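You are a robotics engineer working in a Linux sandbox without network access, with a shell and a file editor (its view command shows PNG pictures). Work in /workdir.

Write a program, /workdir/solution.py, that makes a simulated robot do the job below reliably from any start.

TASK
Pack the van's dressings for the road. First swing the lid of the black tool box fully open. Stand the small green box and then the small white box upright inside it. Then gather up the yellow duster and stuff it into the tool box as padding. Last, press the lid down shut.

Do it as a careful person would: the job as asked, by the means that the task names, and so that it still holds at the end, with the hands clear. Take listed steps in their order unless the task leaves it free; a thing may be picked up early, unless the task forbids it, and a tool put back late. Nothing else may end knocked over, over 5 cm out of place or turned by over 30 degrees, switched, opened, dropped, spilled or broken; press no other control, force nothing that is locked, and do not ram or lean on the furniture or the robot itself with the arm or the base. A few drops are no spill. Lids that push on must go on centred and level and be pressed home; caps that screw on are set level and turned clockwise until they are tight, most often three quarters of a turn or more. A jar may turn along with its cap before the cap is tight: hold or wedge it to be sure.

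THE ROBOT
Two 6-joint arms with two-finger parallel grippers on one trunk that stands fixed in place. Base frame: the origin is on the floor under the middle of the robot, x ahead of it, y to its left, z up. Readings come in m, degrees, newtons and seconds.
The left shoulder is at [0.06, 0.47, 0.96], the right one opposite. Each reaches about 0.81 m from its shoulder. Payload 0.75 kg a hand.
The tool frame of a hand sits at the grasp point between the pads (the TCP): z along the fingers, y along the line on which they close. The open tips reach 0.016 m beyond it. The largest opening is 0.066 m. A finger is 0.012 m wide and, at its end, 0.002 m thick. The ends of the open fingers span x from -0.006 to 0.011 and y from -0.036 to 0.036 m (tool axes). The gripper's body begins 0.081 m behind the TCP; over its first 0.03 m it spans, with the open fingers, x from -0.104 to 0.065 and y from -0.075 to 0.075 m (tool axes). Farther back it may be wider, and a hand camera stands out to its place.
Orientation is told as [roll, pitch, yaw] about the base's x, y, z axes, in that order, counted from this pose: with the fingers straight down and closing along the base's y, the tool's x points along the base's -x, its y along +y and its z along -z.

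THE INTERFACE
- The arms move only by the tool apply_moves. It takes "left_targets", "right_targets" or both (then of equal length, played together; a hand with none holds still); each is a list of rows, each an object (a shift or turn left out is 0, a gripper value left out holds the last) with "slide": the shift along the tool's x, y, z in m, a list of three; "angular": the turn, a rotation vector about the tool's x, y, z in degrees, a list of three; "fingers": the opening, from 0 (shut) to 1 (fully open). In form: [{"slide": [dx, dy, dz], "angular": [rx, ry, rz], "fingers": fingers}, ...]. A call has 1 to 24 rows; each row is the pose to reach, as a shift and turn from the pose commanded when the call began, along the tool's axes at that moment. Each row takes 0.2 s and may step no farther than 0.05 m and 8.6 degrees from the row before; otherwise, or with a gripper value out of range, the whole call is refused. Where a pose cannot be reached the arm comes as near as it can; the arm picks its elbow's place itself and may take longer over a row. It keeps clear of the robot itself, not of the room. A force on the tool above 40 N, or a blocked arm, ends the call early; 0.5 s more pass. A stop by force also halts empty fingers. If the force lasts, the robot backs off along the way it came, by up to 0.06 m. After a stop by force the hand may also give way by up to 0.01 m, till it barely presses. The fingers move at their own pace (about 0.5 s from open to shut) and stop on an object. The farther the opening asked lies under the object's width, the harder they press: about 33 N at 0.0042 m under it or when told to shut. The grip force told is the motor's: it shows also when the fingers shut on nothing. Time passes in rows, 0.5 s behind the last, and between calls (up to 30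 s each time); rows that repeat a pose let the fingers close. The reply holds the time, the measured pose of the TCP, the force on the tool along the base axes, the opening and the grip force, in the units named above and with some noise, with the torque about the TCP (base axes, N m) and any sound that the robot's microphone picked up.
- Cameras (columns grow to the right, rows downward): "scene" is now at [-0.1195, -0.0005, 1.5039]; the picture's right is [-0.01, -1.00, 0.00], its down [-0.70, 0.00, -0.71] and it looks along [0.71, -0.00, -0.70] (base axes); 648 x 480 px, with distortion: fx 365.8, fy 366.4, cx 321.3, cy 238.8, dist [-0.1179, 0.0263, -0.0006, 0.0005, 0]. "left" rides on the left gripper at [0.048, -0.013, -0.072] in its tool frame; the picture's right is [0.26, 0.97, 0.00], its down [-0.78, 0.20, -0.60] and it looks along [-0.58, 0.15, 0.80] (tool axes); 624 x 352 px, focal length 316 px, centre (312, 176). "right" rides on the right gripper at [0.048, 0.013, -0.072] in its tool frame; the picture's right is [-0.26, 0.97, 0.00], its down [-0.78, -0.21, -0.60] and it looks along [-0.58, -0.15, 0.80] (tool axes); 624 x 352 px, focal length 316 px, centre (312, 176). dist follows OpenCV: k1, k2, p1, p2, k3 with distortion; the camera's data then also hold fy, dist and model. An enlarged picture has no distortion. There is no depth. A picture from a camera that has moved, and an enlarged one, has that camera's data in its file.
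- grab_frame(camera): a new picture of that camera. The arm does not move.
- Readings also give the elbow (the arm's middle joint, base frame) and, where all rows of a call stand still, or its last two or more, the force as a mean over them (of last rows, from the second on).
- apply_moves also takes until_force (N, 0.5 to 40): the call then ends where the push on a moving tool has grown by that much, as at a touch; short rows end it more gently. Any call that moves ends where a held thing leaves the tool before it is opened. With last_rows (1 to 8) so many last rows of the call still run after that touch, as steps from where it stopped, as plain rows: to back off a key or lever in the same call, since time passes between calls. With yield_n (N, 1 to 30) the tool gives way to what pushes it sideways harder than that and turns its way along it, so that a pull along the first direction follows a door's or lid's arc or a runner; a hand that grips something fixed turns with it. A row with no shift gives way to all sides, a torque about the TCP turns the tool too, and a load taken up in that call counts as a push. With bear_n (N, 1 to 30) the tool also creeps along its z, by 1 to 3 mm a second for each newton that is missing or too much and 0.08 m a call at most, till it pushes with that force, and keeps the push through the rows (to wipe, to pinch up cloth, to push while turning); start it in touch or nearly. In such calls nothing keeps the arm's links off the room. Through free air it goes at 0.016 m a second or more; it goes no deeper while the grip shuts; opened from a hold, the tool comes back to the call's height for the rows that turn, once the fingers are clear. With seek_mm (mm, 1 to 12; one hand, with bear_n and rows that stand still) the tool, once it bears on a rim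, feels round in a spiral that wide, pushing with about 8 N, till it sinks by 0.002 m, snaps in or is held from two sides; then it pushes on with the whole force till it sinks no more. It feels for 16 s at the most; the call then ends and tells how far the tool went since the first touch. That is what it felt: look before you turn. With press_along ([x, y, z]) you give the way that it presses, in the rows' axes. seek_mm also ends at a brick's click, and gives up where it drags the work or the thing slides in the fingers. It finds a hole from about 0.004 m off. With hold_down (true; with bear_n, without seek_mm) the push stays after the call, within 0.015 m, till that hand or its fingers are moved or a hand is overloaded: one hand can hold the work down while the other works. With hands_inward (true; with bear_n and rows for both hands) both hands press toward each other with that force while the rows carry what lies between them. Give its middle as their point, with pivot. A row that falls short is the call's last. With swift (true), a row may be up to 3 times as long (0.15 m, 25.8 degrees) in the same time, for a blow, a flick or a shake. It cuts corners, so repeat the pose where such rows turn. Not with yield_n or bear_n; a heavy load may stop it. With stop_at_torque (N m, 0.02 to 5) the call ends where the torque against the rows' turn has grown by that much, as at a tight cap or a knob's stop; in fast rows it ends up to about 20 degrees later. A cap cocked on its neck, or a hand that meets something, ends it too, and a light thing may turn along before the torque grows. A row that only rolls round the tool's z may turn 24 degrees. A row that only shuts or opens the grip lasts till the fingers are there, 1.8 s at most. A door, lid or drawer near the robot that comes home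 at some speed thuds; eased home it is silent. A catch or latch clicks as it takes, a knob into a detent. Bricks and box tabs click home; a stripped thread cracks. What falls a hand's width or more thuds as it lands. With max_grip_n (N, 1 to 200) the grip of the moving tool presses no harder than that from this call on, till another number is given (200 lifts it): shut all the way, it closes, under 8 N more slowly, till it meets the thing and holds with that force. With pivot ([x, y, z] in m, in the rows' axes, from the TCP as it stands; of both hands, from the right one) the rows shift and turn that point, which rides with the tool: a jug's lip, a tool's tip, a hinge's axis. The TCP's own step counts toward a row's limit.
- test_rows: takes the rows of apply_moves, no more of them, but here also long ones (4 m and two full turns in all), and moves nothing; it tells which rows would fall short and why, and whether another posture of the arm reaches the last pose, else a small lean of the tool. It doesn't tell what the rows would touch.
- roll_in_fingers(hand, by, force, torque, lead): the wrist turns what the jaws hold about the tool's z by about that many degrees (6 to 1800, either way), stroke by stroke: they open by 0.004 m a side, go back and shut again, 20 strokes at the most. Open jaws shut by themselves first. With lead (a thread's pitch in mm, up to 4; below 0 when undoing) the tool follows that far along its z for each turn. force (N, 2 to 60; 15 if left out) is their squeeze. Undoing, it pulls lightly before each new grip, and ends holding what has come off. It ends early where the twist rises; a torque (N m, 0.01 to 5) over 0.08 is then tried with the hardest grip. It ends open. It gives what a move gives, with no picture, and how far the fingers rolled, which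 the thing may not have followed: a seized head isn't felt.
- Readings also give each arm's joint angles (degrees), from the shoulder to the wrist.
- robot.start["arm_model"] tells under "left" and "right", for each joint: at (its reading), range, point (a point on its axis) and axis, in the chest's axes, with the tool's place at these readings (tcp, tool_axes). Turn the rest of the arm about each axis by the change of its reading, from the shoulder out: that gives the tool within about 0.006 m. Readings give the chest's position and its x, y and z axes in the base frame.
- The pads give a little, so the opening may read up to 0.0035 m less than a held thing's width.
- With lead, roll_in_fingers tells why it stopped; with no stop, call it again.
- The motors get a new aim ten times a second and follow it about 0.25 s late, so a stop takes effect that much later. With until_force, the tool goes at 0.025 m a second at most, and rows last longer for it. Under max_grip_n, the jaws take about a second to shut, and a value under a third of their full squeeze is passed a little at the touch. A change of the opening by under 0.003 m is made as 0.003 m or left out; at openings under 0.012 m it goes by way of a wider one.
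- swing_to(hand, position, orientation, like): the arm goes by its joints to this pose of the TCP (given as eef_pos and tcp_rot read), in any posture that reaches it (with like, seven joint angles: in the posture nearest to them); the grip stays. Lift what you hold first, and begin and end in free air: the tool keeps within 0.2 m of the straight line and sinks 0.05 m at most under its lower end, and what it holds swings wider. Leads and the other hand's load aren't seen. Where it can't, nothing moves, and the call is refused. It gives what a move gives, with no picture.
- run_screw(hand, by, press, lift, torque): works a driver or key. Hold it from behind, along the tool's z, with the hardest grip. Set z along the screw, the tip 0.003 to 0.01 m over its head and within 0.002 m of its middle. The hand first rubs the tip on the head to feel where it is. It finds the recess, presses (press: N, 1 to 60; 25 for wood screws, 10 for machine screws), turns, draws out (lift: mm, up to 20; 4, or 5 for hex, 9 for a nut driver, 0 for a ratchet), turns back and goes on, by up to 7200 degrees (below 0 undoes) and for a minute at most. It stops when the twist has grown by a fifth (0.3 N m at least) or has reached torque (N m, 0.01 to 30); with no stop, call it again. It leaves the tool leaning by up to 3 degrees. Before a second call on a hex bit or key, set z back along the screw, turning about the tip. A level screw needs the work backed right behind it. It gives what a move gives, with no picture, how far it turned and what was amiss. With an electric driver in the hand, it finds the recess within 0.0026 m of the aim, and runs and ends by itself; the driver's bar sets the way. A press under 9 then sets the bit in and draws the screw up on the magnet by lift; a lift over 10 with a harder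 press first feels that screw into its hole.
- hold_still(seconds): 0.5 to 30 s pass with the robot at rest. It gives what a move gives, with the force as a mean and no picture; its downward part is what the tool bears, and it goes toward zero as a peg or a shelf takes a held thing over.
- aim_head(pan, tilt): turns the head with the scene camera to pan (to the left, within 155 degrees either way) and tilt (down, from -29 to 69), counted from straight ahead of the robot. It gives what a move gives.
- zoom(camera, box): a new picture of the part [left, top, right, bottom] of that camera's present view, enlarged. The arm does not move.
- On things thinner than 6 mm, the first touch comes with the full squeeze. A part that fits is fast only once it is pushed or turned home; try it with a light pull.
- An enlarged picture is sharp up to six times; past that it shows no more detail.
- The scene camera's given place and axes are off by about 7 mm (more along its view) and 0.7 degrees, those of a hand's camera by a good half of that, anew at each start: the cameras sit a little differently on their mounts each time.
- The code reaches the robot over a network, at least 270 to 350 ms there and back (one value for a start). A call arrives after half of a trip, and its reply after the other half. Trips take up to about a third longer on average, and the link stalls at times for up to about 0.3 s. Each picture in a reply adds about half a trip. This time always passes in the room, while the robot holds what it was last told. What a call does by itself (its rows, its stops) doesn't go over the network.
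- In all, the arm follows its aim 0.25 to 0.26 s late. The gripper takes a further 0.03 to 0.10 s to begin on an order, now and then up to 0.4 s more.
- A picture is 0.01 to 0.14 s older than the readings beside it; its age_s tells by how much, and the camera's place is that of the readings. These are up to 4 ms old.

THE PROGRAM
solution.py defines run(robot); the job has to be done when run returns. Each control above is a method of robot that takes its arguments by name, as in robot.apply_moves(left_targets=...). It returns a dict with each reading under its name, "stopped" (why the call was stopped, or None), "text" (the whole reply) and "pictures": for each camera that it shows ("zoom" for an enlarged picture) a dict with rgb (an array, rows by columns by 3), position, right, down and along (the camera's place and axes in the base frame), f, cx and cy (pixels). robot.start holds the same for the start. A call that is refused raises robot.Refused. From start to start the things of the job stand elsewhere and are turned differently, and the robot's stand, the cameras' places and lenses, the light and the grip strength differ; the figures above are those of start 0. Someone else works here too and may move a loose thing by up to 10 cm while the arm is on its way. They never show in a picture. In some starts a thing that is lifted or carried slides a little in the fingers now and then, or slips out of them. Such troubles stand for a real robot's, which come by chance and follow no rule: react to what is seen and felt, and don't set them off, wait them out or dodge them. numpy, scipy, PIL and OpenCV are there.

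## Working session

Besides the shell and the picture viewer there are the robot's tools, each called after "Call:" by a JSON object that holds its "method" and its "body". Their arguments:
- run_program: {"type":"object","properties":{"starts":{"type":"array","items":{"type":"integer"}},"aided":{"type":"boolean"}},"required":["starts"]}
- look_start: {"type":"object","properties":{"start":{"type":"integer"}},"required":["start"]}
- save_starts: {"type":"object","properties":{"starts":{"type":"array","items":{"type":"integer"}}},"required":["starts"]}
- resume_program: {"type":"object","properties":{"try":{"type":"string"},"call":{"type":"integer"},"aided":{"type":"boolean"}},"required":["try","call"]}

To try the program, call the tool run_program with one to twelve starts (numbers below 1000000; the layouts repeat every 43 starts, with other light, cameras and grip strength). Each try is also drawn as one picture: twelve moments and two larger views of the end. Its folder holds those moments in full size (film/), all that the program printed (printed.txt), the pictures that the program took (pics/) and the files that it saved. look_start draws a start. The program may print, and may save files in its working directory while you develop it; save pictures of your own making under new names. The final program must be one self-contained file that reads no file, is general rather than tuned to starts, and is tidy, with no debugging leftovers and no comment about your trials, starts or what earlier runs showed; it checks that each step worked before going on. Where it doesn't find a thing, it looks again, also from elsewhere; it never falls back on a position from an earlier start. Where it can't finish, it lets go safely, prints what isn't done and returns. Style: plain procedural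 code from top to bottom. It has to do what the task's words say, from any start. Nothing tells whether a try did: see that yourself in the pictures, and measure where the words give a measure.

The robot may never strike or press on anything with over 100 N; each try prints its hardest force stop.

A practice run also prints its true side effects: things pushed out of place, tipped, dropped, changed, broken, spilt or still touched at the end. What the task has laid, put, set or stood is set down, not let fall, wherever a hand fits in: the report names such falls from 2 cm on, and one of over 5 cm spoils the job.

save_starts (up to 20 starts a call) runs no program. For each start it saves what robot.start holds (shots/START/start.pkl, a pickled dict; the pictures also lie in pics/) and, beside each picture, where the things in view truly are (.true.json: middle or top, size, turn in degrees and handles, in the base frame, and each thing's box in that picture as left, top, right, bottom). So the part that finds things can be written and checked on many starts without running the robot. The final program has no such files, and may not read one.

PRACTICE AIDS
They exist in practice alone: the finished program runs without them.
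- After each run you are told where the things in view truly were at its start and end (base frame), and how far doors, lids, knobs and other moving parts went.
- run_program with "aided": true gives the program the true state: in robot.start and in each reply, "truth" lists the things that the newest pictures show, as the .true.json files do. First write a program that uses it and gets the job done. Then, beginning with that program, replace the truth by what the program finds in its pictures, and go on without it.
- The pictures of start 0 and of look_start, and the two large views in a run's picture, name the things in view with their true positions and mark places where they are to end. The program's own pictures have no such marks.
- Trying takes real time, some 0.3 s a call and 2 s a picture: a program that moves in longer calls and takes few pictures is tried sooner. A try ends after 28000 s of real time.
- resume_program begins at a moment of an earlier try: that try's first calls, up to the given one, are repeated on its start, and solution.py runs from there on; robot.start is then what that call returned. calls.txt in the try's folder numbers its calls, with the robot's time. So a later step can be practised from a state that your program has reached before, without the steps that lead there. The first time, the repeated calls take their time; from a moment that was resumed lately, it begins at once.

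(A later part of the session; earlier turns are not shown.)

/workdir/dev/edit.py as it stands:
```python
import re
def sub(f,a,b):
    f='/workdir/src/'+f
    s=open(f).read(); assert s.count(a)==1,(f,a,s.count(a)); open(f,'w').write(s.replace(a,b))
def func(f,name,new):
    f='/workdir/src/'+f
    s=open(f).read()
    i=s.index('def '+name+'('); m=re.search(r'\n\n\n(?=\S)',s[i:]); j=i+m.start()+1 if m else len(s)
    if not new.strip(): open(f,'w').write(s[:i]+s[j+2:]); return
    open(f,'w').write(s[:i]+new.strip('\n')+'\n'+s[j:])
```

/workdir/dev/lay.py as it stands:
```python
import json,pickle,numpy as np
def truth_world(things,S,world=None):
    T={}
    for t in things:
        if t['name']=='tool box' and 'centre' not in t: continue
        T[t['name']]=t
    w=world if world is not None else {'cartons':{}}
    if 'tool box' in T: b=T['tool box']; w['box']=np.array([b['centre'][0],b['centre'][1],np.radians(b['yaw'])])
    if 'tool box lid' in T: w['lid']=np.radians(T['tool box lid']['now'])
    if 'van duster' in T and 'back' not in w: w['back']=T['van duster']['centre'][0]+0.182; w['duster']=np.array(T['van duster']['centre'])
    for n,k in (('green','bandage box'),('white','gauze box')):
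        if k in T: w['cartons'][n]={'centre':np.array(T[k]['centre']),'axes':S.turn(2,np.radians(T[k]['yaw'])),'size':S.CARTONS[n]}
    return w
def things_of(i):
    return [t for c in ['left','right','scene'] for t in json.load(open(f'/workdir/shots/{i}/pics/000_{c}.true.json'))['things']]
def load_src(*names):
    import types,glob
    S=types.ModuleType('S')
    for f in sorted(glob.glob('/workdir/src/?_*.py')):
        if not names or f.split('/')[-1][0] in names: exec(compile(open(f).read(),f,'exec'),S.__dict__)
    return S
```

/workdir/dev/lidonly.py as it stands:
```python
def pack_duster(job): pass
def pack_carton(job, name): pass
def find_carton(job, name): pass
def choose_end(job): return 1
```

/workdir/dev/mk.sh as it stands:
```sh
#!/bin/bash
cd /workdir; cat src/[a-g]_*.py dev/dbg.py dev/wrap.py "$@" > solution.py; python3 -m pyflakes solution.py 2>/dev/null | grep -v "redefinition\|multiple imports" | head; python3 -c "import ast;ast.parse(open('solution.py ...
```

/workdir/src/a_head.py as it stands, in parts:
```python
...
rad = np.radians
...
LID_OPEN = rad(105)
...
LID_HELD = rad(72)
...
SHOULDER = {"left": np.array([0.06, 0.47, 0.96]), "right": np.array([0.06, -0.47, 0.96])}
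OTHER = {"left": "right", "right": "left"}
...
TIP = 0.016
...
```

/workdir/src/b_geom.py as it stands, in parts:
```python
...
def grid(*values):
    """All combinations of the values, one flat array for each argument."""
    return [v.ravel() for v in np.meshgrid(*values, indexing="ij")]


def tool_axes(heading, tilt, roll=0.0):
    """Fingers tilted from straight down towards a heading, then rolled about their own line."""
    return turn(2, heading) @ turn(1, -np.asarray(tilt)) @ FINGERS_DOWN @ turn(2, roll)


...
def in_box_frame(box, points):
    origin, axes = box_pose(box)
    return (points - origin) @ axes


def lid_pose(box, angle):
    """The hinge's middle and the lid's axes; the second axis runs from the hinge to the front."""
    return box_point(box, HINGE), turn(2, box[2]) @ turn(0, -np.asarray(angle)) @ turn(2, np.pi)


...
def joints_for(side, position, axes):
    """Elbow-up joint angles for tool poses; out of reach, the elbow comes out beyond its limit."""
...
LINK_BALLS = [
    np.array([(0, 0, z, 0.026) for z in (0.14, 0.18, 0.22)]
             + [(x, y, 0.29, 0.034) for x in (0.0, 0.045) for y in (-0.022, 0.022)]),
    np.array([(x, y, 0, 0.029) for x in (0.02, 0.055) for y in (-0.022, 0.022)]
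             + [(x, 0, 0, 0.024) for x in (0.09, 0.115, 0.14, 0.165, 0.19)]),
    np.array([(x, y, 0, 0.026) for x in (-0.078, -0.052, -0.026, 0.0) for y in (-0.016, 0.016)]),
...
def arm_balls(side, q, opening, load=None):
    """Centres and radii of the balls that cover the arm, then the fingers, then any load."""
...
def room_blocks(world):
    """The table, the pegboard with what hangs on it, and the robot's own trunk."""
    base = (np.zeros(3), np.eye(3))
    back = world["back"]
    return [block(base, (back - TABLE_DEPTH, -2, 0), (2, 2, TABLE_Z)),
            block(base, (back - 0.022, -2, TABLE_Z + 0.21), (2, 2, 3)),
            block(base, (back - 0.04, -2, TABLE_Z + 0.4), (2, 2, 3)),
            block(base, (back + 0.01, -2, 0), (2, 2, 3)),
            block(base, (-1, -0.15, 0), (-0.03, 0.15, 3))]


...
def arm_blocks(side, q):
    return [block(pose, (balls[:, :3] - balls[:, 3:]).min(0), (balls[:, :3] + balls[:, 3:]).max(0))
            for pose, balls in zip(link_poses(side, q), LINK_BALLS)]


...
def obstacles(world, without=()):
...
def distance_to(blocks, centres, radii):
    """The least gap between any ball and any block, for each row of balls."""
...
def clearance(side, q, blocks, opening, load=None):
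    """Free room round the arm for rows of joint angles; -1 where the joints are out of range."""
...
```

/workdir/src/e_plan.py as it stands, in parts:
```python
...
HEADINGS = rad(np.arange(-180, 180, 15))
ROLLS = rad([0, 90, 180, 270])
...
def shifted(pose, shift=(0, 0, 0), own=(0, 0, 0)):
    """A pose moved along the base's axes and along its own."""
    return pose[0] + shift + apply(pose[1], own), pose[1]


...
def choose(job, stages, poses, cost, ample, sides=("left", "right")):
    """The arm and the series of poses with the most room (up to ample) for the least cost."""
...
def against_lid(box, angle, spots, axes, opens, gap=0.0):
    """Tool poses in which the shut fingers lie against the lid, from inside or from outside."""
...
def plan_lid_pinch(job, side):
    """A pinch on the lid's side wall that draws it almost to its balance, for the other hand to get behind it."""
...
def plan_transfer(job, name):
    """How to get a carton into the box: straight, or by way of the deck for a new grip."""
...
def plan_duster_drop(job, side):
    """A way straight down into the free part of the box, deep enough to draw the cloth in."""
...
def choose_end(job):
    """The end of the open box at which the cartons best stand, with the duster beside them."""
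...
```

```bash
cd /workdir/dev && python3 showlog.py ../runs/017_start73 28 100 | cut -c1-140 | grep -v "plan_lid_push\|plan_lid_pinch"
```

```text
28 ap l 79.3 [300 470 1155] e [0 0 -2] F [12 -2 8] g0.0/15
29 zoom scene
   # fitbox [0.344 0.038] -91.9 lid 104.9  0.55
   # lid_overlap -> -0.015
30 zoom scene
   # fitbox [0.344 0.038] -91.9 lid 105.3  0.54
31 ap r 84.7 [297 -469 1154] e [-2 1 -4] F [0 0 -2] g55.6/0
32 ap r 90.5 [424 -162 1160] e [1 -2 -2] F [1 0 6] g55.6/0
33 ap r 93.1 [494 -163 1161] e [0 0 -1] F [-11 -10 -3] g55.6/0
34 ap r 98.2 [495 -162 1162] e [1 0 0] F [-7 -9 0] g4.9/6
35 ap r 101.6 [400 -162 1162] e [0 -3 6] F [8 11 6] g4.9/6 lid75.6 box[340 36 942]-94/0
36 zoom scene
   # fitbox [0.339 0.039] -93.9 lid 76.1  0.63
37 ap r 104.3 [388 -162 1160] e [-1 -3 6] F [6 13 5] g4.9/6 lid71.1
38 zoom scene
   # fitbox [0.339 0.038] -93.9 lid 71.6  0.59
   # draw_lid -> True
39 ap l 111.8 [481 269 1227] e .. F [-14 10 -13] g0.0/14 lid71.0
40 ap l 114.0 [492 199 1222] e [-1 2 1] F [-5 5 -3] g0.0/14
41 ap r 116.2 [388 -162 1159] e [-1 -3 6] F [-1 -3 0] g56.4/0 lid105.0 box[340 34 941]-93/0
42 ap r 118.1 [328 -157 1145] e [-2 0 -4] F [5 15 -1] g56.4/0
43 ap r 124.2 [299 -471 1157] e [0 -1 -1] F [-6 2 -8] g56.4/0
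44 ap l 128.6 [386 206 1194] e [-1 1 -5] F [10 -11 9] g0.0/14
45 ap l 134.2 [324 451 1154] e [25 -19 -3] F [12 -3 9] g0.0/14
46 ap l 136.0 [298 470 1155] e [-2 0 -2] F [13 -2 8] g0.0/14
47 zoom scene
   # fitbox [0.339 0.036] -92.9 lid 105.0  0.55
48 ap l 140.3 [298 470 1155] e [-2 0 -2] F [-1 -1 -2] g56.4/0
49 ap l 146.0 [454 335 1179] e .. F [1 0 7] g56.4/0
50 ap l 148.0 [434 230 1158] e [0 3 -3] F [2 1 7] g56.4/0
51 ap l 149.2 [434 228 1159] e [-1 1 -2] F [-5 10 -1] g56.4/0
52 ap l 152.1 [503 224 1159] e [-1 0 -3] F [-11 7 -3] g56.4/0
53 ap l 153.3 [505 222 1161] e [0 -1 0] F [-10 9 -2] g56.4/0
54 ap l 158.5 [507 226 1162] e [3 2 -1] F [-5 6 0] g4.9/7 box[341 34 942]-93/0
55 ap l 162.4 [410 232 1161] e [-1 3 4] F [9 -9 4] g5.4/7 lid73.3 box[336 32 942]-92/0
56 zoom scene
   # fitbox [0.336 0.035] -91.7 lid 73.9  0.69
   # draw_lid -> True
57 ap r 168.7 [298 -471 1157] e [-1 -1 0] F [-5 0 -6] g0.0/1
58 ap r 174.6 [482 -179 1241] e [-13 -33 19] F [-12 -10 -11] g0.0/1 lid73.2
59 ap r 175.9 [494 -145 1223] e [0 1 0] F [-14 -12 -13] g0.0/1
60 ap l 178.4 [410 232 1160] e [-1 4 4] F [0 1 -1] g56.2/0 lid105.0
61 ap l 180.4 [352 234 1149] e [1 2 -2] F [8 -12 0] g56.2/0
62 ap l 185.8 [299 470 1156] e [0 0 -1] F [2 -2 -7] g56.2/0
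63 ap r 190.7 [367 -142 1195] e [-1 0 -3] F [10 13 10] g0.0/1
64 ap r 196.4 [316 -457 1153] e [16 13 -4] F [13 2 7] g0.0/1
65 ap r 198.0 [299 -470 1154] e [-1 0 -3] F [11 1 7] g0.0/1
66 zoom scene
   # fitbox [0.334 0.034] -91.6 lid 104.9  0.55
67 ap l 205.4 [445 328 1182] e .. F [0 -1 6] g56.2/0
68 ap l 207.6 [425 229 1159] e [-1 1 -3] F [1 1 6] g56.2/0
69 ap l 208.8 [425 228 1160] e [-1 1 -2] F [-5 11 -3] g56.2/0
70 ap l 211.7 [496 226 1160] e [0 1 -2] F [-12 8 -2] g56.2/0
71 ap l 216.9 [498 228 1161] e [2 2 -1] F [-7 10 -1] g4.9/6
72 ap l 220.7 [402 232 1160] e [-1 4 3] F [9 -8 4] g5.4/7 lid73.8 box[332 31 942]-91/0
73 zoom scene
   # fitbox [0.331 0.033] -90.2 lid 74.5  0.69
   # draw_lid -> True
74 ap r 226.4 [500 -164 1238] e [2 -20 15] F [-18 -22 -8] g0.0/0 lid73.6
75 ap r 227.8 [503 -163 1240] e [5 -20 18] F [-4 -2 -3] g0.0/0 lid73.4 stops so far: 1, the hardest at 40 N stopped in row 2 (right hand): t
76 sw r 228.9 [503 -163 1240] e [0 0 0] F [-1 2 0] g0.0/0 stops so far: 1, the hardest at 40 N
77 ap l 230.5 [401 232 1160] e [-1 4 3] F [0 -4 3] g56.4/0 lid105.0 box[331 31 942]-91/0 stops so far: 1, the hardest at 40 N
78 ap l 232.6 [344 232 1149] e [2 2 -3] F [7 -12 0] g56.4/0 stops so far: 1, the hardest at 40 N
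79 ap l 238.1 [300 468 1157] e [1 -1 0] F [1 -1 -9] g56.4/0 stops so far: 1, the hardest at 40 N
80 ap r 243.2 [368 -144 1194] e [-1 0 -5] F [10 12 9] g0.0/0 stops so far: 1, the hardest at 40 N
81 ap r 247.0 [299 -470 1155] e [0 0 -2] F [12 1 9] g0.0/0 stops so far: 1, the hardest at 40 N
82 zoom scene
   # fitbox [0.33  0.033] -90.3 lid 104.6  0.54
83 ap r 251.0 [299 -470 1155] e [0 0 -2] F [-1 0 -2] g55.6/0 stops so far: 1, the hardest at 40 N
84 ap r 256.8 [412 -165 1161] e [-1 -3 -1] F [2 0 6] g55.6/0 stops so far: 1, the hardest at 40 N
85 ap r 257.9 [412 -164 1160] e [-2 -2 -2] F [2 1 6] g55.6/0 stops so far: 1, the hardest at 40 N
86 ap r 260.6 [484 -164 1162] e [0 -1 0] F [-9 -12 -3] g55.6/0 stops so far: 1, the hardest at 40 N
87 ap r 265.5 [484 -164 1163] e [1 -1 1] F [-9 -11 1] g4.9/6 stops so far: 1, the hardest at 40 N
88 ap r 268.9 [391 -166 1162] e [0 -3 5] F [7 11 5] g4.9/6 lid76.6 box[324 31 942]-93/0 stops so far: 1, the hardest at 40 N
89 zoom scene
   # fitbox [0.324 0.034] -92.5 lid 77.0  0.65
90 ap r 271.7 [377 -165 1158] e [-1 -3 5] F [6 10 4] g4.9/6 lid71.1 stops so far: 1, the hardest at 40 N
91 zoom scene lid71.0
   # fitbox [0.324 0.034] -92.6 lid 71.6  0.63
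   # draw_lid -> True
92 ap l 277.4 [299 469 1159] e [0 -1 1] F [5 0 0] g0.0/1 stops so far: 1, the hardest at 40 N
93 ap l 281.6 [484 149 1226] e [3 -1 1] F [-14 15 -14] g0.0/0 lid70.9 stops so far: 1, the hardest at 40 N
94 ap l 282.8 [485 147 1224] e [5 -3 0] F [16 -16 16] g0.0/1 stops so far: 1, the hardest at 40 N
95 ap l 284.1 [482 150 1224] e [1 0 -1] F [17 -17 16] g0.0/0 stops so far: 1, the hardest at 40 N
96 ap r 286.5 [376 -166 1158] e [-1 -4 5] F [-1 -4 -3] g56.2/0 lid105.0 box[327 31 945]-93/2 stops so far: 1, the hardest at 40 N
97 ap r 288.6 [317 -163 1144] e [-1 -1 -3] F [5 15 0] g56.2/0 box[324 31 942]-93/0 stops so far: 1, the hardest at 40 N
98 ap r 294.3 [300 -470 1156] e [0 0 -2] F [-6 1 -9] g56.2/0 stops so far: 1, the hardest at 40 N
99 ap l 298.9 [370 154 1198] e [2 -1 -3] F [10 -13 9] g0.0/1 stops so far: 1, the hardest at 40 N
100 ap l 302.5 [301 470 1155] e [1 0 -3] F [12 -2 8] g0.0/0 stops so far: 1, the hardest at 40 N
```

```bash
cd /workdir/dev && python3 - <<'EOF'
from edit import *
func('e_plan.py','plan_lid_push','''
def plan_lid_push(job, angles, holder=None):
    """Shut fingers, well inside the lid's sweep, that push it through these angles, clear of an arm that holds it."""
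    opens = angles[-1] > angles[0]
    x, y, gap, heading, tilt, roll = grid([-0.163, -0.12, 0.12, 0.163], [0.12, 0.15, 0.18], [0.016, 0.032], HEADINGS,
                                          rad(np.arange(0, 106, 15)), ROLLS)
    spots, axes = np.stack([x, y, 0 * x], -1), tool_axes(heading, tilt, roll)
    poses = [against_lid(job["box"], angles[0], spots, axes, opens, gap[:, None])]
    stages = [(poses[0], obstacles(job) + (arm_blocks(holder, job[holder]["q"]) if holder else []), 0.0)]
    for angle in angles:
        poses.append(against_lid(job["box"], angle, spots, axes, opens))
        stages += [(poses[-1], obstacles({**job, "lid": angle}), None), (poses[-1], obstacles(job, ["lid"]), 0.0)]
    hinge, frame = lid_pose(job["box"], np.mean(angles))
    radius = np.linalg.norm(np.cross(shifted(poses[0], own=(0, 0, TIP))[0] - hinge, frame[:, 0]), axis=-1)
    cost = 0.004 * (1 - np.abs(axes[..., 2] @ frame[:, 2])) + 0.05 * (0.18 - y) + 3 * np.maximum(radius - 0.188, 0)
    return choose(job, stages, poses, cost, 0.03, [OTHER[holder]] if holder else SHOULDER)
''')
EOF
cat > f8.py <<'EOF'
from lay import *
S=load_src('a','b','c','e'); globals().update({k:v for k,v in S.__dict__.items() if k[0]!='_'})
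def d(p,w=None):
    if 'side' not in p: return '     none    '
    z=p['poses'][1][1][:,2]
    s='%s%3d t%3d h%4d'%(p['side'][0],max(-99,p['room']*1000),np.degrees(np.arccos(-z[2])),np.degrees(np.arctan2(z[1],z[0])))
    if w:
        o,f=lid_pose(w['box'],w['lid']); t=(shifted(p['poses'][0],own=(0,0,TIP))[0]-o)@f
        s+=' x%3d r%3d'%(abs(t[0])*1e3,np.hypot(*t[1:])*1e3)
    return s
for i in (7,11,12,16,18,19,20,23,28,29,30,32,37,38,42,0,4,25,31,6,22,26,33,1,2):
    w=truth_world(things_of(i),S); w['variety']=0; w['random']=np.random.default_rng(0); w['lid']=LID_OPEN; w['cartons']={}
    if i in (11,30): w['box'][0]-=.037
    line='%2d '%i+d(plan_lid_push(w,np.linspace(LID_OPEN,rad(52),4)),w)
    for s in SHOULDER:
        p=plan_lid_pinch(w,s); line+=' | '+d(p)[:4]
        if 'side' in p:
            w2={**w,'lid':LID_HELD,s:{'q':joints_for(s,*p['poses'][-2])}}
            q=plan_lid_push(w2,np.linspace(LID_HELD,rad(52),3),s); line+=' > '+d(q,w2)
    print(line,flush=True)
EOF
python3 f8.py
```

```text
 7 r -6 t105 h  75 x162 r149 | l 13 > r 25 t 59 h  75 x163 r184 | r 13 > l 25 t 59 h -75 x163 r184
11 r-28 t105 h  59 x162 r157 | l  4 > r  8 t 59 h  59 x163 r179 | r 13 > l  0 t 90 h -59 x162 r184
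12 l -6 t105 h -75 x163 r149 | l 13 > r 25 t 59 h  75 x163 r184 | r 13 > l 25 t 59 h -75 x163 r184
16 l-29 t105 h -59 x163 r158 | l 13 > r  6 t 75 h  59 x163 r183 | r 13 > l  8 t 75 h -59 x163 r186
18 r-10 t105 h  59 x162 r164 | l 13 > r 20 t 59 h  59 x163 r189 | r 13 > l 14 t 45 h -90 x163 r169
19 l -6 t105 h -75 x163 r149 | l 13 > r 25 t 59 h  75 x163 r184 | r 13 > l 25 t 59 h -75 x163 r184
20 l -8 t105 h -45 x163 r176 | l 13 > r  2 t 75 h  59 x162 r185 | r 11 > l 23 t 59 h -59 x162 r187
23 l-17 t105 h -59 x163 r158 | l 13 > r  7 t 75 h  59 x163 r163 | r 20 > l  8 t 75 h -75 x163 r173
28 l -6 t105 h -75 x163 r149 | l 13 > r 25 t 59 h  75 x163 r184 | r 13 > l 20 t 45 h -59 x163 r186
29 l -6 t105 h -75 x163 r149 | l 13 > r 17 t 90 h  75 x163 r188 | r 13 > l 19 t 75 h -75 x163 r182
30 r-22 t105 h  59 x162 r157 | l  3 > r 10 t 59 h  75 x162 r170 | r 13 > l -1 t 90 h -59 x162 r185
32 r -8 t105 h  59 x162 r157 | l 13 > r 26 t 59 h  75 x163 r178 | r 13 > l  3 t 75 h -59 x163 r188
37 r 15 t105 h  59 x163 r160 | l 13 > r 30 t 75 h  90 x163 r174 | r 13 > l-10 t 59 h -75 x163 r179
38 r  1 t105 h  59 x162 r157 | l 13 > r 26 t 59 h  75 x162 r154 | r 13 > l  9 t 59 h -59 x162 r191
42 l-46 t 90 h -59 x163 r160 | l  5 > r  0 t 90 h  59 x163 r184 | r  5 > l  0 t 90 h -59 x163 r184
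 0 l 31 t 45 h -29 x163 r172 |      | r 13 > l 31 t 45 h -29 x163 r171
 4 l 31 t 45 h -29 x163 r172 |      | r 13 > l 32 t 45 h -29 x163 r171
25 r 31 t 45 h  75 x120 r172 | l 13 > r 31 t 45 h  75 x162 r171 |     
31 r 32 t 45 h  44 x119 r172 | l 17 > r 31 t 45 h  44 x119 r171 |     
 6 r 31 t 59 h 105 x163 r171 |      |     
22 r 31 t 59 h 105 x119 r172 | l 13 > r 32 t 45 h  59 x162 r171 |     
26 l 31 t 59 h -90 x119 r171 |      |     
33 l 31 t 75 h-105 x120 r171 |      |     
 1 l 31 t 75 h  14 x120 r171 |      |     
 2 l 31 t 59 h  14 x119 r171 |      |     
```

```bash
cd /workdir/dev && cat > f9.py <<'EOF'
from lay import *
import sys
S=load_src('a','b','c','e'); globals().update({k:v for k,v in S.__dict__.items() if k[0]!='_'})
_choose=S.choose
def ch(job,stages,poses,cost,ample,sides=('left','right')):
    p=_choose(job,stages,poses,cost,ample,sides)
    if 'side' in p:
        k=p['index']; p['st']=[int(1000*clearance(p['side'],joints_for(p['side'],P[0][k],P[1][k]),b,o)[0]) for P,b,o in stages]
        p['q']=np.degrees([joints_for(p['side'],*x) for x in p['poses']]).round().astype(int)
        P,b,o=stages[0]; c,r=arm_balls(p['side'],joints_for(p['side'],P[0][k],P[1][k]),o)
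        D=np.array([[distance_to([bb],c[j:j+1],r[j:j+1]) for j in range(len(r))] for bb in b]); i,j=np.unravel_index(D.argmin(),D.shape)
        p['lim']=(int(i),int(j),c[j].round(3))
    return p
S.choose=ch
print(np.cumsum([len(b) for b in LINK_BALLS]))
def d(p):
    if 'side' not in p: return '     none    '
    z=p['poses'][1][1][:,2]
    return '%s%3d t%3d h%4d %s %s %s'%(p['side'][0],max(-99,p['room']*1000),np.degrees(np.arccos(-z[2])),np.degrees(np.arctan2(z[1],z[0])),p['st'],p['q'][1],p['lim'])
for H in (72,):
 S.LID_HELD=rad(H); print(H)
 for i in (11,16,23,30,42):
    w=truth_world(things_of(i),S); w['variety']=0; w['random']=np.random.default_rng(0); w['lid']=LID_OPEN; w['cartons']={}
    if i in (11,30): w['box'][0]-=.037
    print(i,w['box'].round(3),round(w['back'],3))
    for s in SHOULDER:
        p=plan_lid_pinch(w,s); line=' | '
        if 'side' in p:
            w2={**w,'lid':S.LID_HELD,s:{'q':joints_for(s,*p['poses'][-2])}}
            q=plan_lid_push(w2,np.linspace(S.LID_HELD,rad(52),3),s); line+=' > '+d(q)
        print(line,flush=True)
EOF
python3 f9.py; python3 - <<'EOF'
import json
for t in json.load(open('/workdir/shots/42/pics/000_scene.true.json'))['things']:
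    if 'key' in t['name'] or 'board' in t['name']: print(t['name'],t.get('centre'),t.get('size'))
EOF
```

```text
[ 7 16 24 28 47]
72
11 [ 0.35   0.065 -1.623] 0.555
 |  > r  8 t 59 h  59 [8, 28, 31, 31, 62, 33, 92] [  32    5   80   36   44 -132] (9, 64, array([ 0.45 , -0.154,  1.191]))
 |  > l  0 t 90 h -59 [0, 14, 14, 25, 45, 26, 76] [ -11   -1  107 -104   51 -159] (1, 42, array([0.52 , 0.329, 1.166]))
16 [ 0.444  0.072 -1.553] 0.655
 |  > r  6 t 75 h  59 [6, 24, 24, 31, 58, 32, 90] [  25   23   64   61   39 -155] (9, 64, array([ 0.562, -0.137,  1.177]))
 |  > l  8 t 75 h -59 [8, 13, 24, 17, 62, 24, 94] [ -7  14  77 -72  54  80] (9, 65, array([0.558, 0.284, 1.181]))
23 [ 0.478  0.12  -1.571] 0.705
 |  > r  7 t 75 h  59 [7, 9, 27, 9, 60, 10, 89] [ 27  40  40  53  41 -54] (9, 66, array([ 0.604, -0.089,  1.153]))
 |  > l  8 t 75 h -75 [8, 28, 28, 37, 59, 41, 88] [  2  28  57 -73  79  81] (9, 61, array([0.6  , 0.322, 1.173]))
30 [ 0.348  0.033 -1.641] 0.555
 |  > r 10 t 59 h  75 [10, 28, 28, 39, 58, 43, 88] [  23    4   82   52   60 -155] (9, 60, array([ 0.453, -0.177,  1.183]))
 |  > l -1 t 90 h -59 [-1, 13, 13, 24, 44, 26, 75] [ -16    1  105 -106   46 -157] (1, 42, array([0.521, 0.294, 1.166]))
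42 [ 0.409  0.07  -1.571] 0.605
 |  > r  0 t 90 h  59 [0, 15, 15, 28, 45, 29, 77] [ 26  15  86 106  35 160] (1, 42, array([ 0.569, -0.203,  1.194]))
 |  > l  0 t 90 h -59 [0, 15, 15, 28, 45, 29, 77] [  -7    8   97 -101   54 -162] (1, 42, array([0.569, 0.343, 1.166]))
loading list board [0.591, 0.5, 1.242] [0.17, 0.01, 0.265]
gate key [0.591, -0.305, 1.25] [0.047, 0.008, 0.116]
cleaning list board [0.591, 0.3, 1.242] [0.17, 0.01, 0.265]
daily check board [0.591, 0.7, 1.242] [0.17, 0.01, 0.265]
kiosk key [0.591, -0.23, 1.25] [0.047, 0.008, 0.116]
ramp key [0.591, -0.155, 1.25] [0.047, 0.008, 0.116]
```

```bash
cd /workdir/dev && python3 showlog.py ../runs/017_start85 17 60 | cut -c1-140 | grep -v "plan_lid_p"; python3 - <<'EOF'
import pickle
L=pickle.load(open('/workdir/runs/017_start85/log.pkl','rb'))
last=None
for i,d in enumerate(L):
    for t in d.get('truth',[]):
        if t['name']=='cleaning list board':
            v=(t['centre'],t['yaw'],t.get('tilt'))
            if v!=last: print(i+1,v)
            last=v
EOF
```

```text
   # fitbox [0.406 0.069] -89.4 lid 103.4  0.53
   # lid_overlap -> -0.004
17 zoom scene
   # fitbox [0.406 0.068] -89.4 lid 103.3  0.53
18 ap r 39.4 [300 -471 1154] e [0 -1 -3] F [3 0 -5] g56.3/0
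19 ap r 45.0 [505 -310 1151] e .. F [0 0 5] g56.3/0
20 ap r 47.7 [484 -127 1145] e [-3 0 -3] F [0 1 6] g56.3/0
21 ap r 48.9 [485 -124 1143] e [-1 2 -5] F [-11 -14 -3] g56.3/0
22 ap r 50.2 [487 -126 1146] e [1 0 -2] F [-1 1 -10] g56.3/0
23 ap r 53.1 [557 -126 1149] e [1 -1 0] F [-14 -14 -4] g56.3/0
24 ap r 58.4 [556 -122 1148] e [0 3 0] F [-9 -9 0] g5.0/7 lid103.8 box[409 69 942]-90/0
25 ap r 61.6 [474 -128 1150] e [-1 -2 8] F [11 14 6] g4.6/4 lid79.8 box[401 68 942]-93/0
26 zoom scene lid79.7
   # fitbox [0.399 0.067] -92.2 lid 79.8  0.63
27 ap r 64.7 [454 -127 1145] e [0 -2 8] F [9 13 6] g4.8/4 lid71.1
28 zoom scene
   # fitbox [0.399 0.067] -92.2 lid 71.3  0.62
   # draw_lid -> True
29 ap l 68.1 [300 470 1158] e [0 0 0] F [0 0 0] g0.0/16
30 ap l 73.9 [514 291 1241] e [-33 57 20] F [-14 7 -13] g0.0/16
31 ap l 76.1 [546 232 1222] e [-1 -2 1] F [-18 11 -15] g0.0/15 lid71.0
32 ap r 77.8 [453 -128 1141] e [-1 -3 5] F [6 8 2] g55.4/0 lid105.0 box[397 66 942]-91/0
33 ap r 79.6 [395 -127 1127] e [1 -1 -5] F [8 16 -2] g55.4/0
34 ap r 85.5 [363 -462 1120] e .. F [0 -1 -9] g55.4/0
35 ap r 88.6 [299 -470 1155] e [0 0 -3] F [2 1 -9] g55.4/0
36 ap l 93.2 [443 236 1194] e [1 -1 -5] F [14 -9 9] g0.0/16
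37 ap l 99.0 [324 457 1154] e [24 -13 -3] F [12 -2 7] g0.0/16
38 ap l 100.7 [299 470 1156] e [-1 0 -2] F [12 -1 8] g0.0/16
39 zoom scene
   # fitbox [0.394 0.065] -90.6 lid 104.6  0.57
40 ap r 108.5 [475 -133 1157] e [-2 -2 -5] F [2 2 7] g55.4/0
41 ap r 109.7 [475 -132 1155] e [-2 0 -6] F [-9 -14 -4] g55.4/0
42 ap r 111.0 [478 -133 1164] e [1 -1 2] F [-10 -14 -4] g55.4/0
43 ap r 113.8 [548 -132 1162] e [1 0 0] F [-14 -14 -4] g55.4/0
44 ap r 118.9 [548 -129 1162] e [0 3 0] F [-14 -16 1] g5.2/6 box[396 65 942]-91/0
45 ap r 122.4 [453 -134 1166] e [-1 -2 10] F [10 13 7] g4.5/5 lid78.0 box[388 64 942]-94/0
46 zoom scene
   # fitbox [0.387 0.063] -93.6 lid 78.0  0.63
47 ap r 125.2 [436 -132 1162] e [-2 -2 10] F [8 13 7] g4.6/5 lid71.4
48 zoom scene lid71.3 box[389 64 942]-94/0
   # fitbox [0.387 0.063] -93.7 lid 71.4  0.61
   # draw_lid -> True
49 ap l 132.8 [515 276 1253] e [-25 50 31] F [-13 7 -12] g0.0/16 lid71.2
50 ap l 135.1 [536 225 1223] e [-3 -1 1] F [-10 7 -8] g0.0/15
51 ap l 136.3 [541 227 1220] e [1 1 -2] F [-17 9 -15] g0.0/16
52 ap r 137.9 [435 -134 1158] e [-3 -3 6] F [4 9 3] g56.1/0 lid86.4
53 ap r 139.8 [379 -130 1144] e [0 -1 -3] F [8 16 0] g56.1/0
54 ap r 145.3 [300 -470 1156] e [1 0 -2] F [1 1 -11] g56.1/0
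55 ap l 150.0 [432 236 1206] e [-3 3 7] F [4 -2 6] g0.0/16 lid17.4
56 ap l 155.7 [324 456 1153] e [25 -13 -4] F [12 -1 8] g0.0/16 lid2.2
57 ap l 157.3 [299 470 1155] e [0 0 -3] F [12 -2 7] g0.0/16
58 zoom scene
   # fitbox [0.388 0.064] -93.8 lid 2.4  0.54
59 ap l 162.7 [326 120 1111] e [-1 1 -2] F [-12 16 -9] g0.0/16
60 ap l 165.0 [326 118 1079] e [-2 -1 -3] F [13 -17 10] g0.0/16 lid0.7 heard: click
1 ([0.591, 0.3, 1.242], -90.0, 0)
13 ([0.615, 0.303, 1.242], -90.0, 1)
25 ([0.614, 0.3, 1.242], -90.0, 1)
32 ([0.598, 0.3, 1.242], -79.0, 0)
44 ([0.599, 0.3, 1.242], -79.0, 0)
```

```bash
cd /workdir/dev && python3 - <<'EOF'
from edit import *
sub('b_geom.py','back - 0.022','back - 0.014')
EOF
python3 f8.py | sed -n '2p;4p;8p;11p;15p'; ./mk.sh dev/lidonly.py
```

```text
11 r-28 t105 h  59 x162 r157 | l 12 > r  9 t 59 h  75 x163 r171 | r 13 > l  4 t 59 h -59 x162 r180
16 l-29 t105 h -59 x163 r158 | l 13 > r  6 t 75 h  59 x163 r187 | r 13 > l  8 t 75 h -75 x162 r173
23 l-17 t105 h -59 x163 r158 | l 13 > r 12 t 90 h  59 x163 r171 | r 20 > l 11 t 90 h -75 x163 r179
30 r-22 t105 h  59 x162 r157 | l 11 > r 13 t 45 h  75 x162 r172 | r 13 > l  3 t 59 h -59 x162 r181
42 l-46 t 90 h -59 x163 r160 | l 13 > r  6 t 75 h  59 x163 r182 | r 13 > l  4 t 59 h -59 x162 r180
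```

Call:
{"method": "run_program", "body": {"starts": [66,73,85,59], "aided": true}}

```text
start 66: the program ran to its end; ended at 104 s after 37 calls; force stops 0; side effects: none; picture: runs/018_start66/film.png
truly, at the start (base frame, m): tool box lid middle [0.583, 0.121, 1.12], turned to 68.0 degrees (shut 0.0, open 105.0); bandage box middle [0.478, -0.139, 0.912], turned 14.0 degrees; tool box top [0.478, 0.12, 0.884], turned -90.0 degrees; gauze box middle [0.503, -0.294, 0.92], turned -45.0 degrees; van duster middle [0.523, 0.45, 0.881], its own corners [[0.334, 0.546, 0.882], [0.346, 0.344, 0.881], [0.704, 0.36, 0.881], [0.693, 0.562, 0.881]], 100% lying open; tool box middle [0.478, 0.12, 0.941], turned -90.0 degrees; torch middle [0.47, 0.65, 0.902], turned -70.0 degrees; loading list board middle [0.691, 0.5, 1.242], turned -90.0 degrees; gate key middle [0.691, -0.305, 1.25], turned -90.0 degrees; cleaning list board middle [0.691, 0.3, 1.242], turned -90.0 degrees
truly, at the end (base frame, m): tool box lid middle [0.477, 0.128, 1.047], turned to -0.0 degrees (shut 0.0, open 105.0); bandage box middle [0.478, -0.139, 0.912], turned 14.0 degrees; tool box top [0.478, 0.128, 0.884], turned -88.0 degrees; gauze box middle [0.503, -0.294, 0.92], turned -45.0 degrees; van duster middle [0.523, 0.45, 0.881], its own corners [[0.334, 0.546, 0.882], [0.346, 0.344, 0.881], [0.704, 0.36, 0.881], [0.693, 0.562, 0.881]], 100% lying open; tool box middle [0.478, 0.128, 0.942], turned -88.0 degrees; torch middle [0.47, 0.65, 0.902], turned -70.0 degrees; loading list board middle [0.691, 0.5, 1.242], turned -90.0 degrees; gate key middle [0.691, -0.305, 1.25], turned -90.0 degrees
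truly, parts that move: tool box lid turns from 0 (shut) to 105 (open) degrees: 68 at the start, -0 to 105 on the way, -0 at the end

start 73: the program ran to its end; ended at 186 s after 66 calls; force stops 0; side effects: none; picture: runs/018_start73/film.png
truly, at the start (base frame, m): tool box lid middle [0.49, 0.025, 1.12], turned to 68.0 degrees (shut 0.0, open 105.0); bandage box middle [0.247, -0.248, 0.912], turned -14.0 degrees; tool box top [0.385, 0.033, 0.884], turned -94.0 degrees; gauze box middle [0.317, -0.344, 0.92], turned -27.0 degrees; van duster middle [0.373, 0.4, 0.881], its own corners [[0.184, 0.496, 0.882], [0.196, 0.294, 0.881], [0.554, 0.31, 0.881], [0.543, 0.512, 0.881]], 100% lying open; tool box middle [0.385, 0.033, 0.941], turned -94.0 degrees; loading list board middle [0.541, 0.45, 1.242], turned -90.0 degrees; gate key middle [0.541, -0.355, 1.25], turned -90.0 degrees; torch middle [0.32, 0.6, 0.902], turned -70.0 degrees; kiosk key middle [0.541, -0.28, 1.25], turned -90.0 degrees; daily check board middle [0.541, 0.65, 1.242], turned -90.0 degrees; cleaning list board middle [0.541, 0.25, 1.242], turned -90.0 degrees; ramp key middle [0.541, -0.205, 1.25], turned -90.0 degrees
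truly, at the end (base frame, m): tool box lid middle [0.387, 0.036, 1.047], turned to -0.0 degrees (shut 0.0, open 105.0); bandage box middle [0.247, -0.248, 0.912], turned -14.0 degrees; gauze box middle [0.317, -0.344, 0.92], turned -27.0 degrees; van duster middle [0.373, 0.4, 0.881], its own corners [[0.184, 0.496, 0.882], [0.196, 0.294, 0.881], [0.554, 0.31, 0.881], [0.543, 0.512, 0.881]], 100% lying open; tool box middle [0.388, 0.036, 0.942], turned -90.0 degrees; loading list board middle [0.541, 0.45, 1.242], turned -90.0 degrees; gate key middle [0.541, -0.355, 1.25], turned -90.0 degrees; torch middle [0.32, 0.6, 0.902], turned -70.0 degrees; kiosk key middle [0.541, -0.28, 1.25], turned -90.0 degrees; daily check board middle [0.541, 0.65, 1.242], turned -90.0 degrees; cleaning list board middle [0.565, 0.251, 1.242], turned -90.0 degrees; ramp key middle [0.541, -0.205, 1.25], turned -90.0 degrees
truly, parts that move: tool box lid turns from 0 (shut) to 105 (open) degrees: 68 at the start, -0 to 105 on the way, -0 at the end

start 85: the program ran to its end; ended at 112 s after 41 calls; force stops 0; side effects: none; picture: runs/018_start85/film.png
truly, at the start (base frame, m): tool box lid middle [0.514, 0.07, 1.12], turned to 68.0 degrees (shut 0.0, open 105.0); bandage box middle [0.283, -0.256, 0.912], turned -102.0 degrees; tool box top [0.409, 0.07, 0.884], turned -90.0 degrees; gauze box middle [0.387, -0.307, 0.92], turned -63.0 degrees; van duster middle [0.423, 0.45, 0.881], its own corners [[0.234, 0.546, 0.882], [0.246, 0.344, 0.881], [0.604, 0.36, 0.881], [0.593, 0.562, 0.881]], 100% lying open; tool box middle [0.409, 0.07, 0.941], turned -90.0 degrees; loading list board middle [0.591, 0.5, 1.242], turned -90.0 degrees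; torch middle [0.37, 0.65, 0.902], turned -70.0 degrees; gate key middle [0.591, -0.305, 1.25], turned -90.0 degrees; cleaning list board middle [0.591, 0.3, 1.242], turned -90.0 degrees; daily check board middle [0.591, 0.7, 1.242], turned -90.0 degrees; kiosk key middle [0.591, -0.23, 1.25], turned -90.0 degrees; ramp key middle [0.591, -0.155, 1.25], turned -90.0 degrees
truly, at the end (base frame, m): tool box lid middle [0.405, 0.067, 1.047], turned to -0.0 degrees (shut 0.0, open 105.0); bandage box middle [0.283, -0.256, 0.912], turned -102.0 degrees; gauze box middle [0.387, -0.307, 0.92], turned -63.0 degrees; van duster middle [0.423, 0.45, 0.881], its own corners [[0.234, 0.546, 0.882], [0.246, 0.344, 0.881], [0.604, 0.36, 0.881], [0.593, 0.562, 0.881]], 100% lying open; tool box middle [0.406, 0.067, 0.942], turned -92.0 degrees; loading list board middle [0.591, 0.5, 1.242], turned -90.0 degrees; torch middle [0.37, 0.65, 0.902], turned -70.0 degrees; gate key middle [0.591, -0.305, 1.25], turned -90.0 degrees; cleaning list board middle [0.614, 0.3, 1.242], turned -90.0 degrees; daily check board middle [0.591, 0.7, 1.242], turned -90.0 degrees; kiosk key middle [0.591, -0.23, 1.25], turned -90.0 degrees; ramp key middle [0.591, -0.155, 1.25], turned -90.0 degrees
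truly, parts that move: tool box lid turns from 0 (shut) to 105 (open) degrees: 68 at the start, -0 to 103.8 on the way, -0 at the end

start 59: the program ran to its end; ended at 118 s after 45 calls; force stops 0; side effects: none; picture: runs/018_start59/film.png
truly, at the start (base frame, m): tool box lid middle [0.549, 0.073, 1.12], turned to 68.0 degrees (shut 0.0, open 105.0); bandage box middle [0.345, -0.216, 0.912], turned -15.0 degrees; gauze box middle [0.492, -0.383, 0.92], turned 100.0 degrees; van duster middle [0.473, 0.4, 0.881], its own corners [[0.284, 0.496, 0.882], [0.296, 0.294, 0.881], [0.654, 0.31, 0.881], [0.643, 0.512, 0.881]], 100% lying open; tool box middle [0.444, 0.072, 0.941], turned -89.0 degrees; torch middle [0.42, 0.6, 0.902], turned -70.0 degrees; loading list board middle [0.641, 0.45, 1.242], turned -90.0 degrees; gate key middle [0.641, -0.355, 1.25], turned -90.0 degrees; kiosk key middle [0.641, -0.28, 1.25], turned -90.0 degrees; daily check board middle [0.641, 0.65, 1.242], turned -90.0 degrees; cleaning list board middle [0.641, 0.25, 1.242], turned -90.0 degrees; ramp key middle [0.641, -0.205, 1.25], turned -90.0 degrees
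truly, at the end (base frame, m): tool box lid middle [0.432, 0.072, 1.047], turned to -0.0 degrees (shut 0.0, open 105.0); bandage box middle [0.345, -0.216, 0.912], turned -15.0 degrees; gauze box middle [0.492, -0.383, 0.92], turned 100.0 degrees; van duster middle [0.473, 0.4, 0.881], its own corners [[0.284, 0.496, 0.882], [0.296, 0.294, 0.881], [0.654, 0.31, 0.881], [0.643, 0.512, 0.881]], 100% lying open; tool box middle [0.433, 0.072, 0.942], turned -94.0 degrees; torch middle [0.42, 0.6, 0.902], turned -70.0 degrees; loading list board middle [0.641, 0.45, 1.242], turned -90.0 degrees; gate key middle [0.641, -0.355, 1.25], turned -90.0 degrees; kiosk key middle [0.641, -0.28, 1.25], turned -90.0 degrees; daily check board middle [0.641, 0.65, 1.242], turned -90.0 degrees; cleaning list board middle [0.653, 0.25, 1.242], turned -88.0 degrees; ramp key middle [0.641, -0.205, 1.25], turned -90.0 degrees
truly, parts that move: tool box lid turns from 0 (shut) to 105 (open) degrees: 68 at the start, -0 to 105 on the way, -0 at the end
```

```bash
cd /workdir/dev && cat > f10.py <<'EOF'
from lay import *
import sys,time
S=load_src('a','b','c','e'); globals().update({k:v for k,v in S.__dict__.items() if k[0]!='_'})
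TRUE={}
def world(i):
    w=truth_world(things_of(i),S); w['variety']=0; w['random']=np.random.default_rng(0); w['lid']=LID_OPEN
    if i in (11,30): w['box'][0]-=.037
    return w
def d(p,w):
    if 'side' not in p: return '      none      '
    z=p['poses'][-1][1][:,2]; l=in_box_frame(w['box'],p['poses'][-1][0])
    return '%s%3d t%2d x%4d z%3d'%(p['side'][0],max(-99,p['room']*1000),np.degrees(np.arccos(-z[2])),l[0]*1e3*w['end'],l[2]*1e3)
if __name__=='__main__':
  import pickle
  out={}
  for i in map(int,sys.argv[2:]):
    w=world(i); w['end']=choose_end(w); line='%2d e%2d'%(i,w['end'])
    for n in w['cartons']:
        p=plan_transfer(w,n)
        if 'side' in p:
            line+=' |%s %s pk%3d pl%3d %s x%4d'%(n[0],p['side'][0],p['pick']['room']*1e3,p['room']*1e3,'deck' if p['ends'] is not p['carton'] else '    ',in_box_frame(w['box'],p['ends']['centre'])[0]*1e3*w['end'])
            w['cartons'][n]=p['ends']
        else: line+=' | none'
    for s in SHOULDER: line+=' || '+d(plan_duster_drop(w,s),w)
    out[i]=w
    print(line,flush=True)
  pickle.dump(out,open(sys.argv[1],'wb'))
EOF
(python3 f10.py /tmp/w0.pkl $(seq 0 21) > /tmp/o0.txt &  python3 f10.py /tmp/w1.pkl $(seq 22 42) > /tmp/o1.txt; wait); cat /tmp/o0.txt /tmp/o1.txt
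```

```text
 0 e-1 |g r pk 28 pl 22      x 125 |w r pk 48 pl 21      x  20 || l  2 t59 x-100 z109 || r 25 t45 x -60 z109
 1 e-1 |g r pk 17 pl 32 deck x  83 |w r pk 33 pl 22 deck x -21 || l 19 t 0 x-100 z 50 || r 20 t45 x 100 z109
 2 e-1 |g r pk 11 pl 14      x  62 |w r pk 48 pl 15      x 125 || l 20 t14 x -99 z 79 || r 19 t45 x  20 z109
 3 e-1 |g r pk 19 pl 20      x 104 |w r pk 47 pl 30 deck x -21 || l 24 t14 x-100 z 79 || r 20 t45 x  60 z109
 4 e-1 |g r pk 32 pl 20      x  83 |w r pk 48 pl 17      x   0 || l  2 t59 x-100 z109 || r 24 t14 x 100 z109
 5 e 1 |g r pk 20 pl 22 deck x 125 |w r pk 48 pl 18      x -63 || l 18 t29 x  60 z 79 || r 16 t29 x-100 z109
 6 e 1 |g r pk 15 pl 20 deck x 125 |w r pk 41 pl 22 deck x  21 || l 22 t29 x -99 z 79 || r 21 t45 x  99 z109
 7 e 1 |g r pk 19 pl 23      x 125 |w r pk 47 pl 20      x  63 || l 21 t 0 x-100 z 50 || r 22 t29 x -60 z 79
 8 e-1 |g r pk 32 pl 31 deck x  63 |w r pk 32 pl  9      x 125 || l 21 t45 x -99 z109 || r 11 t59 x -19 z109
 9 e 1 |g r pk 32 pl 22 deck x 126 |w r pk 48 pl 20      x -63 || l 18 t29 x  60 z 79 || r 28 t45 x  19 z109
10 e-1 |g r pk 17 pl 20      x  63 |w r pk 48 pl 15      x 125 || l 21 t45 x -99 z109 || r 18 t59 x -59 z109
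11 e 1 |g r pk 15 pl 22      x 104 |w r pk 40 pl 20      x  20 || l 22 t 0 x -99 z 50 || r 30 t45 x -60 z109
12 e 1 |g r pk 32 pl 20      x  63 |w r pk 48 pl 15      x 125 || l 21 t 0 x-100 z 50 || r 22 t59 x -60 z109
13 e-1 |g r pk 32 pl 22 deck x -21 |w r pk 60 pl 15      x 105 || l 21 t 0 x-100 z 50 || r 12 t45 x 100 z109
14 e 1 |g r pk 32 pl 22 deck x 125 |w r pk 48 pl 20      x -63 || l 20 t29 x  19 z 79 || r 19 t45 x  19 z109
15 e 1 |g r pk 22 pl 28 deck x 125 |w r pk 47 pl 22 deck x  20 || l 30 t45 x -60 z109 || r 14 t45 x-100 z109
16 e-1 |g r pk 22 pl 22 deck x 126 |w r pk 47 pl 22 deck x  41 || l 20 t29 x-100 z 79 || r 20 t29 x -60 z 79
17 e-1 |g r pk 25 pl 15      x 125 |w r pk 48 pl 17      x  41 || l 24 t14 x-100 z 79 || r 20 t29 x 100 z109
18 e 1 |g r pk 32 pl 20      x  83 |w r pk 40 pl 22 deck x  20 || l 20 t 0 x-100 z 50 || r 30 t45 x -60 z109
19 e 1 |g r pk 22 pl 22      x 125 |w r pk 38 pl 20      x  20 || l 21 t 0 x-100 z 50 || r 30 t45 x -60 z109
20 e 1 |g r pk 21 pl 22 deck x 125 |w r pk 47 pl 22 deck x  41 || l 24 t 0 x -99 z 50 || r 28 t45 x -19 z109
21 e-1 |g r pk 32 pl 19      x  84 |w r pk 40 pl 30 deck x -21 || l 16 t29 x-100 z 79 || r 21 t45 x 100 z109
22 e 1 |g r pk 23 pl 22 deck x 126 |w r pk 47 pl 22 deck x  21 || l 25 t45 x-100 z109 || r 19 t45 x 100 z109
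23 e-1 |g r pk 20 pl 22 deck x 125 |w r pk 47 pl 22 deck x  41 || l 20 t29 x-100 z 79 || r 19 t45 x-100 z109
24 e-1 |g r pk 18 pl 19      x  41 |w r pk 25 pl 21      x 125 || l 16 t29 x-100 z 79 || r 20 t59 x -60 z109
25 e 1 |g r pk 32 pl 31 deck x 125 |w r pk 23 pl 22 deck x  41 || l 23 t29 x-100 z 79 || r-21 t29 x-100 z 50
26 e-1 |g r pk 32 pl 22      x 104 |w r pk 48 pl 19      x  20 || l 19 t45 x 100 z109 || r 15 t45 x-100 z 79
27 e-1 |g r pk 32 pl 19      x  83 |w r pk 50 pl 12      x   0 || l 19 t45 x-100 z109 || r 24 t45 x 100 z109
28 e 1 |g r pk 11 pl 20      x  63 |w r pk 39 pl 15      x 125 || l 21 t 0 x-100 z 50 || r 22 t59 x -60 z109
29 e 1 |g r pk 43 pl 15      x 125 |w r pk 48 pl 23      x  41 || l 21 t 0 x-100 z 50 || r 25 t45 x -20 z109
30 e 1 |g r pk 21 pl 20      x 125 |w r pk 48 pl 20      x  41 || l 23 t 0 x-100 z 50 || r 20 t29 x -60 z 79
31 e 1 |g r pk 13 pl 25 deck x 125 |w r pk 47 pl 22 deck x  20 || l 28 t45 x -60 z109 || r  2 t59 x-100 z109
32 e 1 |g r pk 23 pl 20      x  83 |w r pk 47 pl 22 deck x   0 || l 19 t 0 x-100 z 50 || r 23 t45 x -60 z109
33 e-1 |g r pk 32 pl 22 deck x 125 |w r pk 47 pl 22 deck x  20 || l 26 t45 x -60 z109 || r 17 t45 x  99 z109
34 e 1 |g r pk 21 pl 19      x -41 |w r pk 47 pl 22 deck x 125 || l 19 t45 x  59 z109 || r 22 t45 x-100 z109
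35 e 1 |g r pk 19 pl 31 deck x  63 |w r pk 22 pl 22 deck x 125 || l 17 t59 x -60 z109 || r 12 t45 x 100 z109
36 e 1 |g r pk 24 pl 20 deck x 105 |w r pk 45 pl 10      x  41 || l 20 t29 x -60 z 79 || r 20 t45 x 100 z109
37 e 1 |g r pk 32 pl 20      x  84 |w r pk 47 pl 22 deck x   0 || l 24 t 0 x-100 z 50 || r 20 t29 x 100 z109
38 e-1 |g r pk 28 pl 22 deck x 125 |w r pk 47 pl 22 deck x  41 || l 21 t29 x -99 z 79 || r 20 t29 x -59 z 79
39 e-1 |g r pk 26 pl 19      x  83 |w r pk 50 pl 11      x -21 || l 23 t45 x-100 z109 || r 24 t45 x 100 z109
40 e 1 |g r pk 19 pl 22 deck x 125 |w r pk 31 pl 22 deck x  41 || l 13 t59 x  19 z109 || r 24 t45 x-100 z109
41 e 1 |g r pk 27 pl 22 deck x 104 |w r pk 47 pl 22 deck x  21 || l 26 t45 x-100 z109 || r 20 t45 x 100 z109
42 e 1 |g r pk 24 pl 20      x  63 |w r pk 48 pl 15      x 125 || l 21 t 0 x-100 z 50 || r 22 t59 x -60 z109
```

```bash
cd /workdir/dev && cat > cloth.py <<'EOF'
import pickle,sys,numpy as np
from lay import *
S=load_src('a','b')
for r in sys.argv[1:]:
    L=pickle.load(open(r+'/log.pkl','rb')); last=None; box=None; out=[]
    for i,d in enumerate(L):
        for t in d.get('truth',[]):
            if t['name']=='tool box' and 'centre' in t: box=np.array([*t['centre'][:2],np.radians(t['yaw'])])
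        for t in d.get('truth',[]):
            if t['name']=='van duster':
                c=np.array(t['corners']) if 'corners' in t else None
                if c is None: print(t); break
                if last is None or abs(c-last).max()>.03: out.append((i+1,d.get('t'),(S.in_box_frame(box,c)*1000).round().astype(int).tolist() if box is not None else None)); last=c
    print(r)
    for o in out[-3:]: print('  ',*o)
EOF
python3 cloth.py ../runs/013_* ../runs/014_*; ls ../runs/013_start8/film ../runs/013_start23/film
```

```text
../runs/013_start0
   1 1.0 [[86, 264, 1], [329, 0, 1], [476, 139, 1], [233, 403, 2]]
../runs/013_start16
   1 0.9 [[-225, -144, 1], [-234, 214, 1], [-436, 207, 1], [-427, -153, 2]]
../runs/013_start23
   1 1.0 [[-224, -132, 1], [-240, 226, 1], [-442, 215, 1], [-426, -144, 2]]
../runs/013_start26
   1 0.9 [[-142, 173, 1], [216, 189, 1], [205, 391, 1], [-154, 375, 2]]
../runs/013_start30
   1 0.9 [[-247, -207, 1], [-288, 149, 1], [-489, 124, 1], [-448, -233, 2]]
../runs/013_start31
   1 1.0 [[308, -43, 1], [105, -339, 1], [273, -451, 1], [477, -155, 2]]
../runs/013_start33
   1 0.9 [[-190, 240, 1], [161, 312, 1], [119, 510, 1], [-233, 438, 2]]
../runs/013_start42
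   1 0.9 [[-274, -163, 1], [-290, 195, 1], [-492, 184, 1], [-476, -175, 2]]
../runs/013_start6
   1 0.9 [[129, -311, 1], [-229, -308, 1], [-229, -511, 1], [130, -514, 2]]
../runs/013_start8
   1 1.4 [[182, 218, 1], [272, -129, 1], [467, -77, 1], [377, 271, 2]]
../runs/014_start44
   1 1.0 [[253, 86, 1], [182, -265, 1], [381, -303, 1], [452, 49, 2]]
../runs/014_start49
   1 0.9 [[129, -311, 1], [-229, -308, 1], [-229, -511, 1], [130, -514, 2]]
../runs/014_start66
   1 0.9 [[-224, -132, 1], [-240, 226, 1], [-442, 215, 1], [-426, -144, 2]]
../runs/014_start73
   1 0.9 [[-247, -207, 1], [-288, 149, 1], [-489, 124, 1], [-448, -233, 2]]
../runs/013_start23/film:
00_0s.png
01_6s.png
02_14s.png
03_30s.png
04_46s.png
05_52s.png
06_63s.png
07_74s.png
08_90s.png
09_106s.png
10_115s.png
11_126s.png

../runs/013_start8/film:
00_0s.png
01_5s.png
02_16s.png
03_24s.png
04_40s.png
05_46s.png
06_61s.png
07_67s.png
08_81s.png
09_86s.png
10_100s.png
11_104s.png
```

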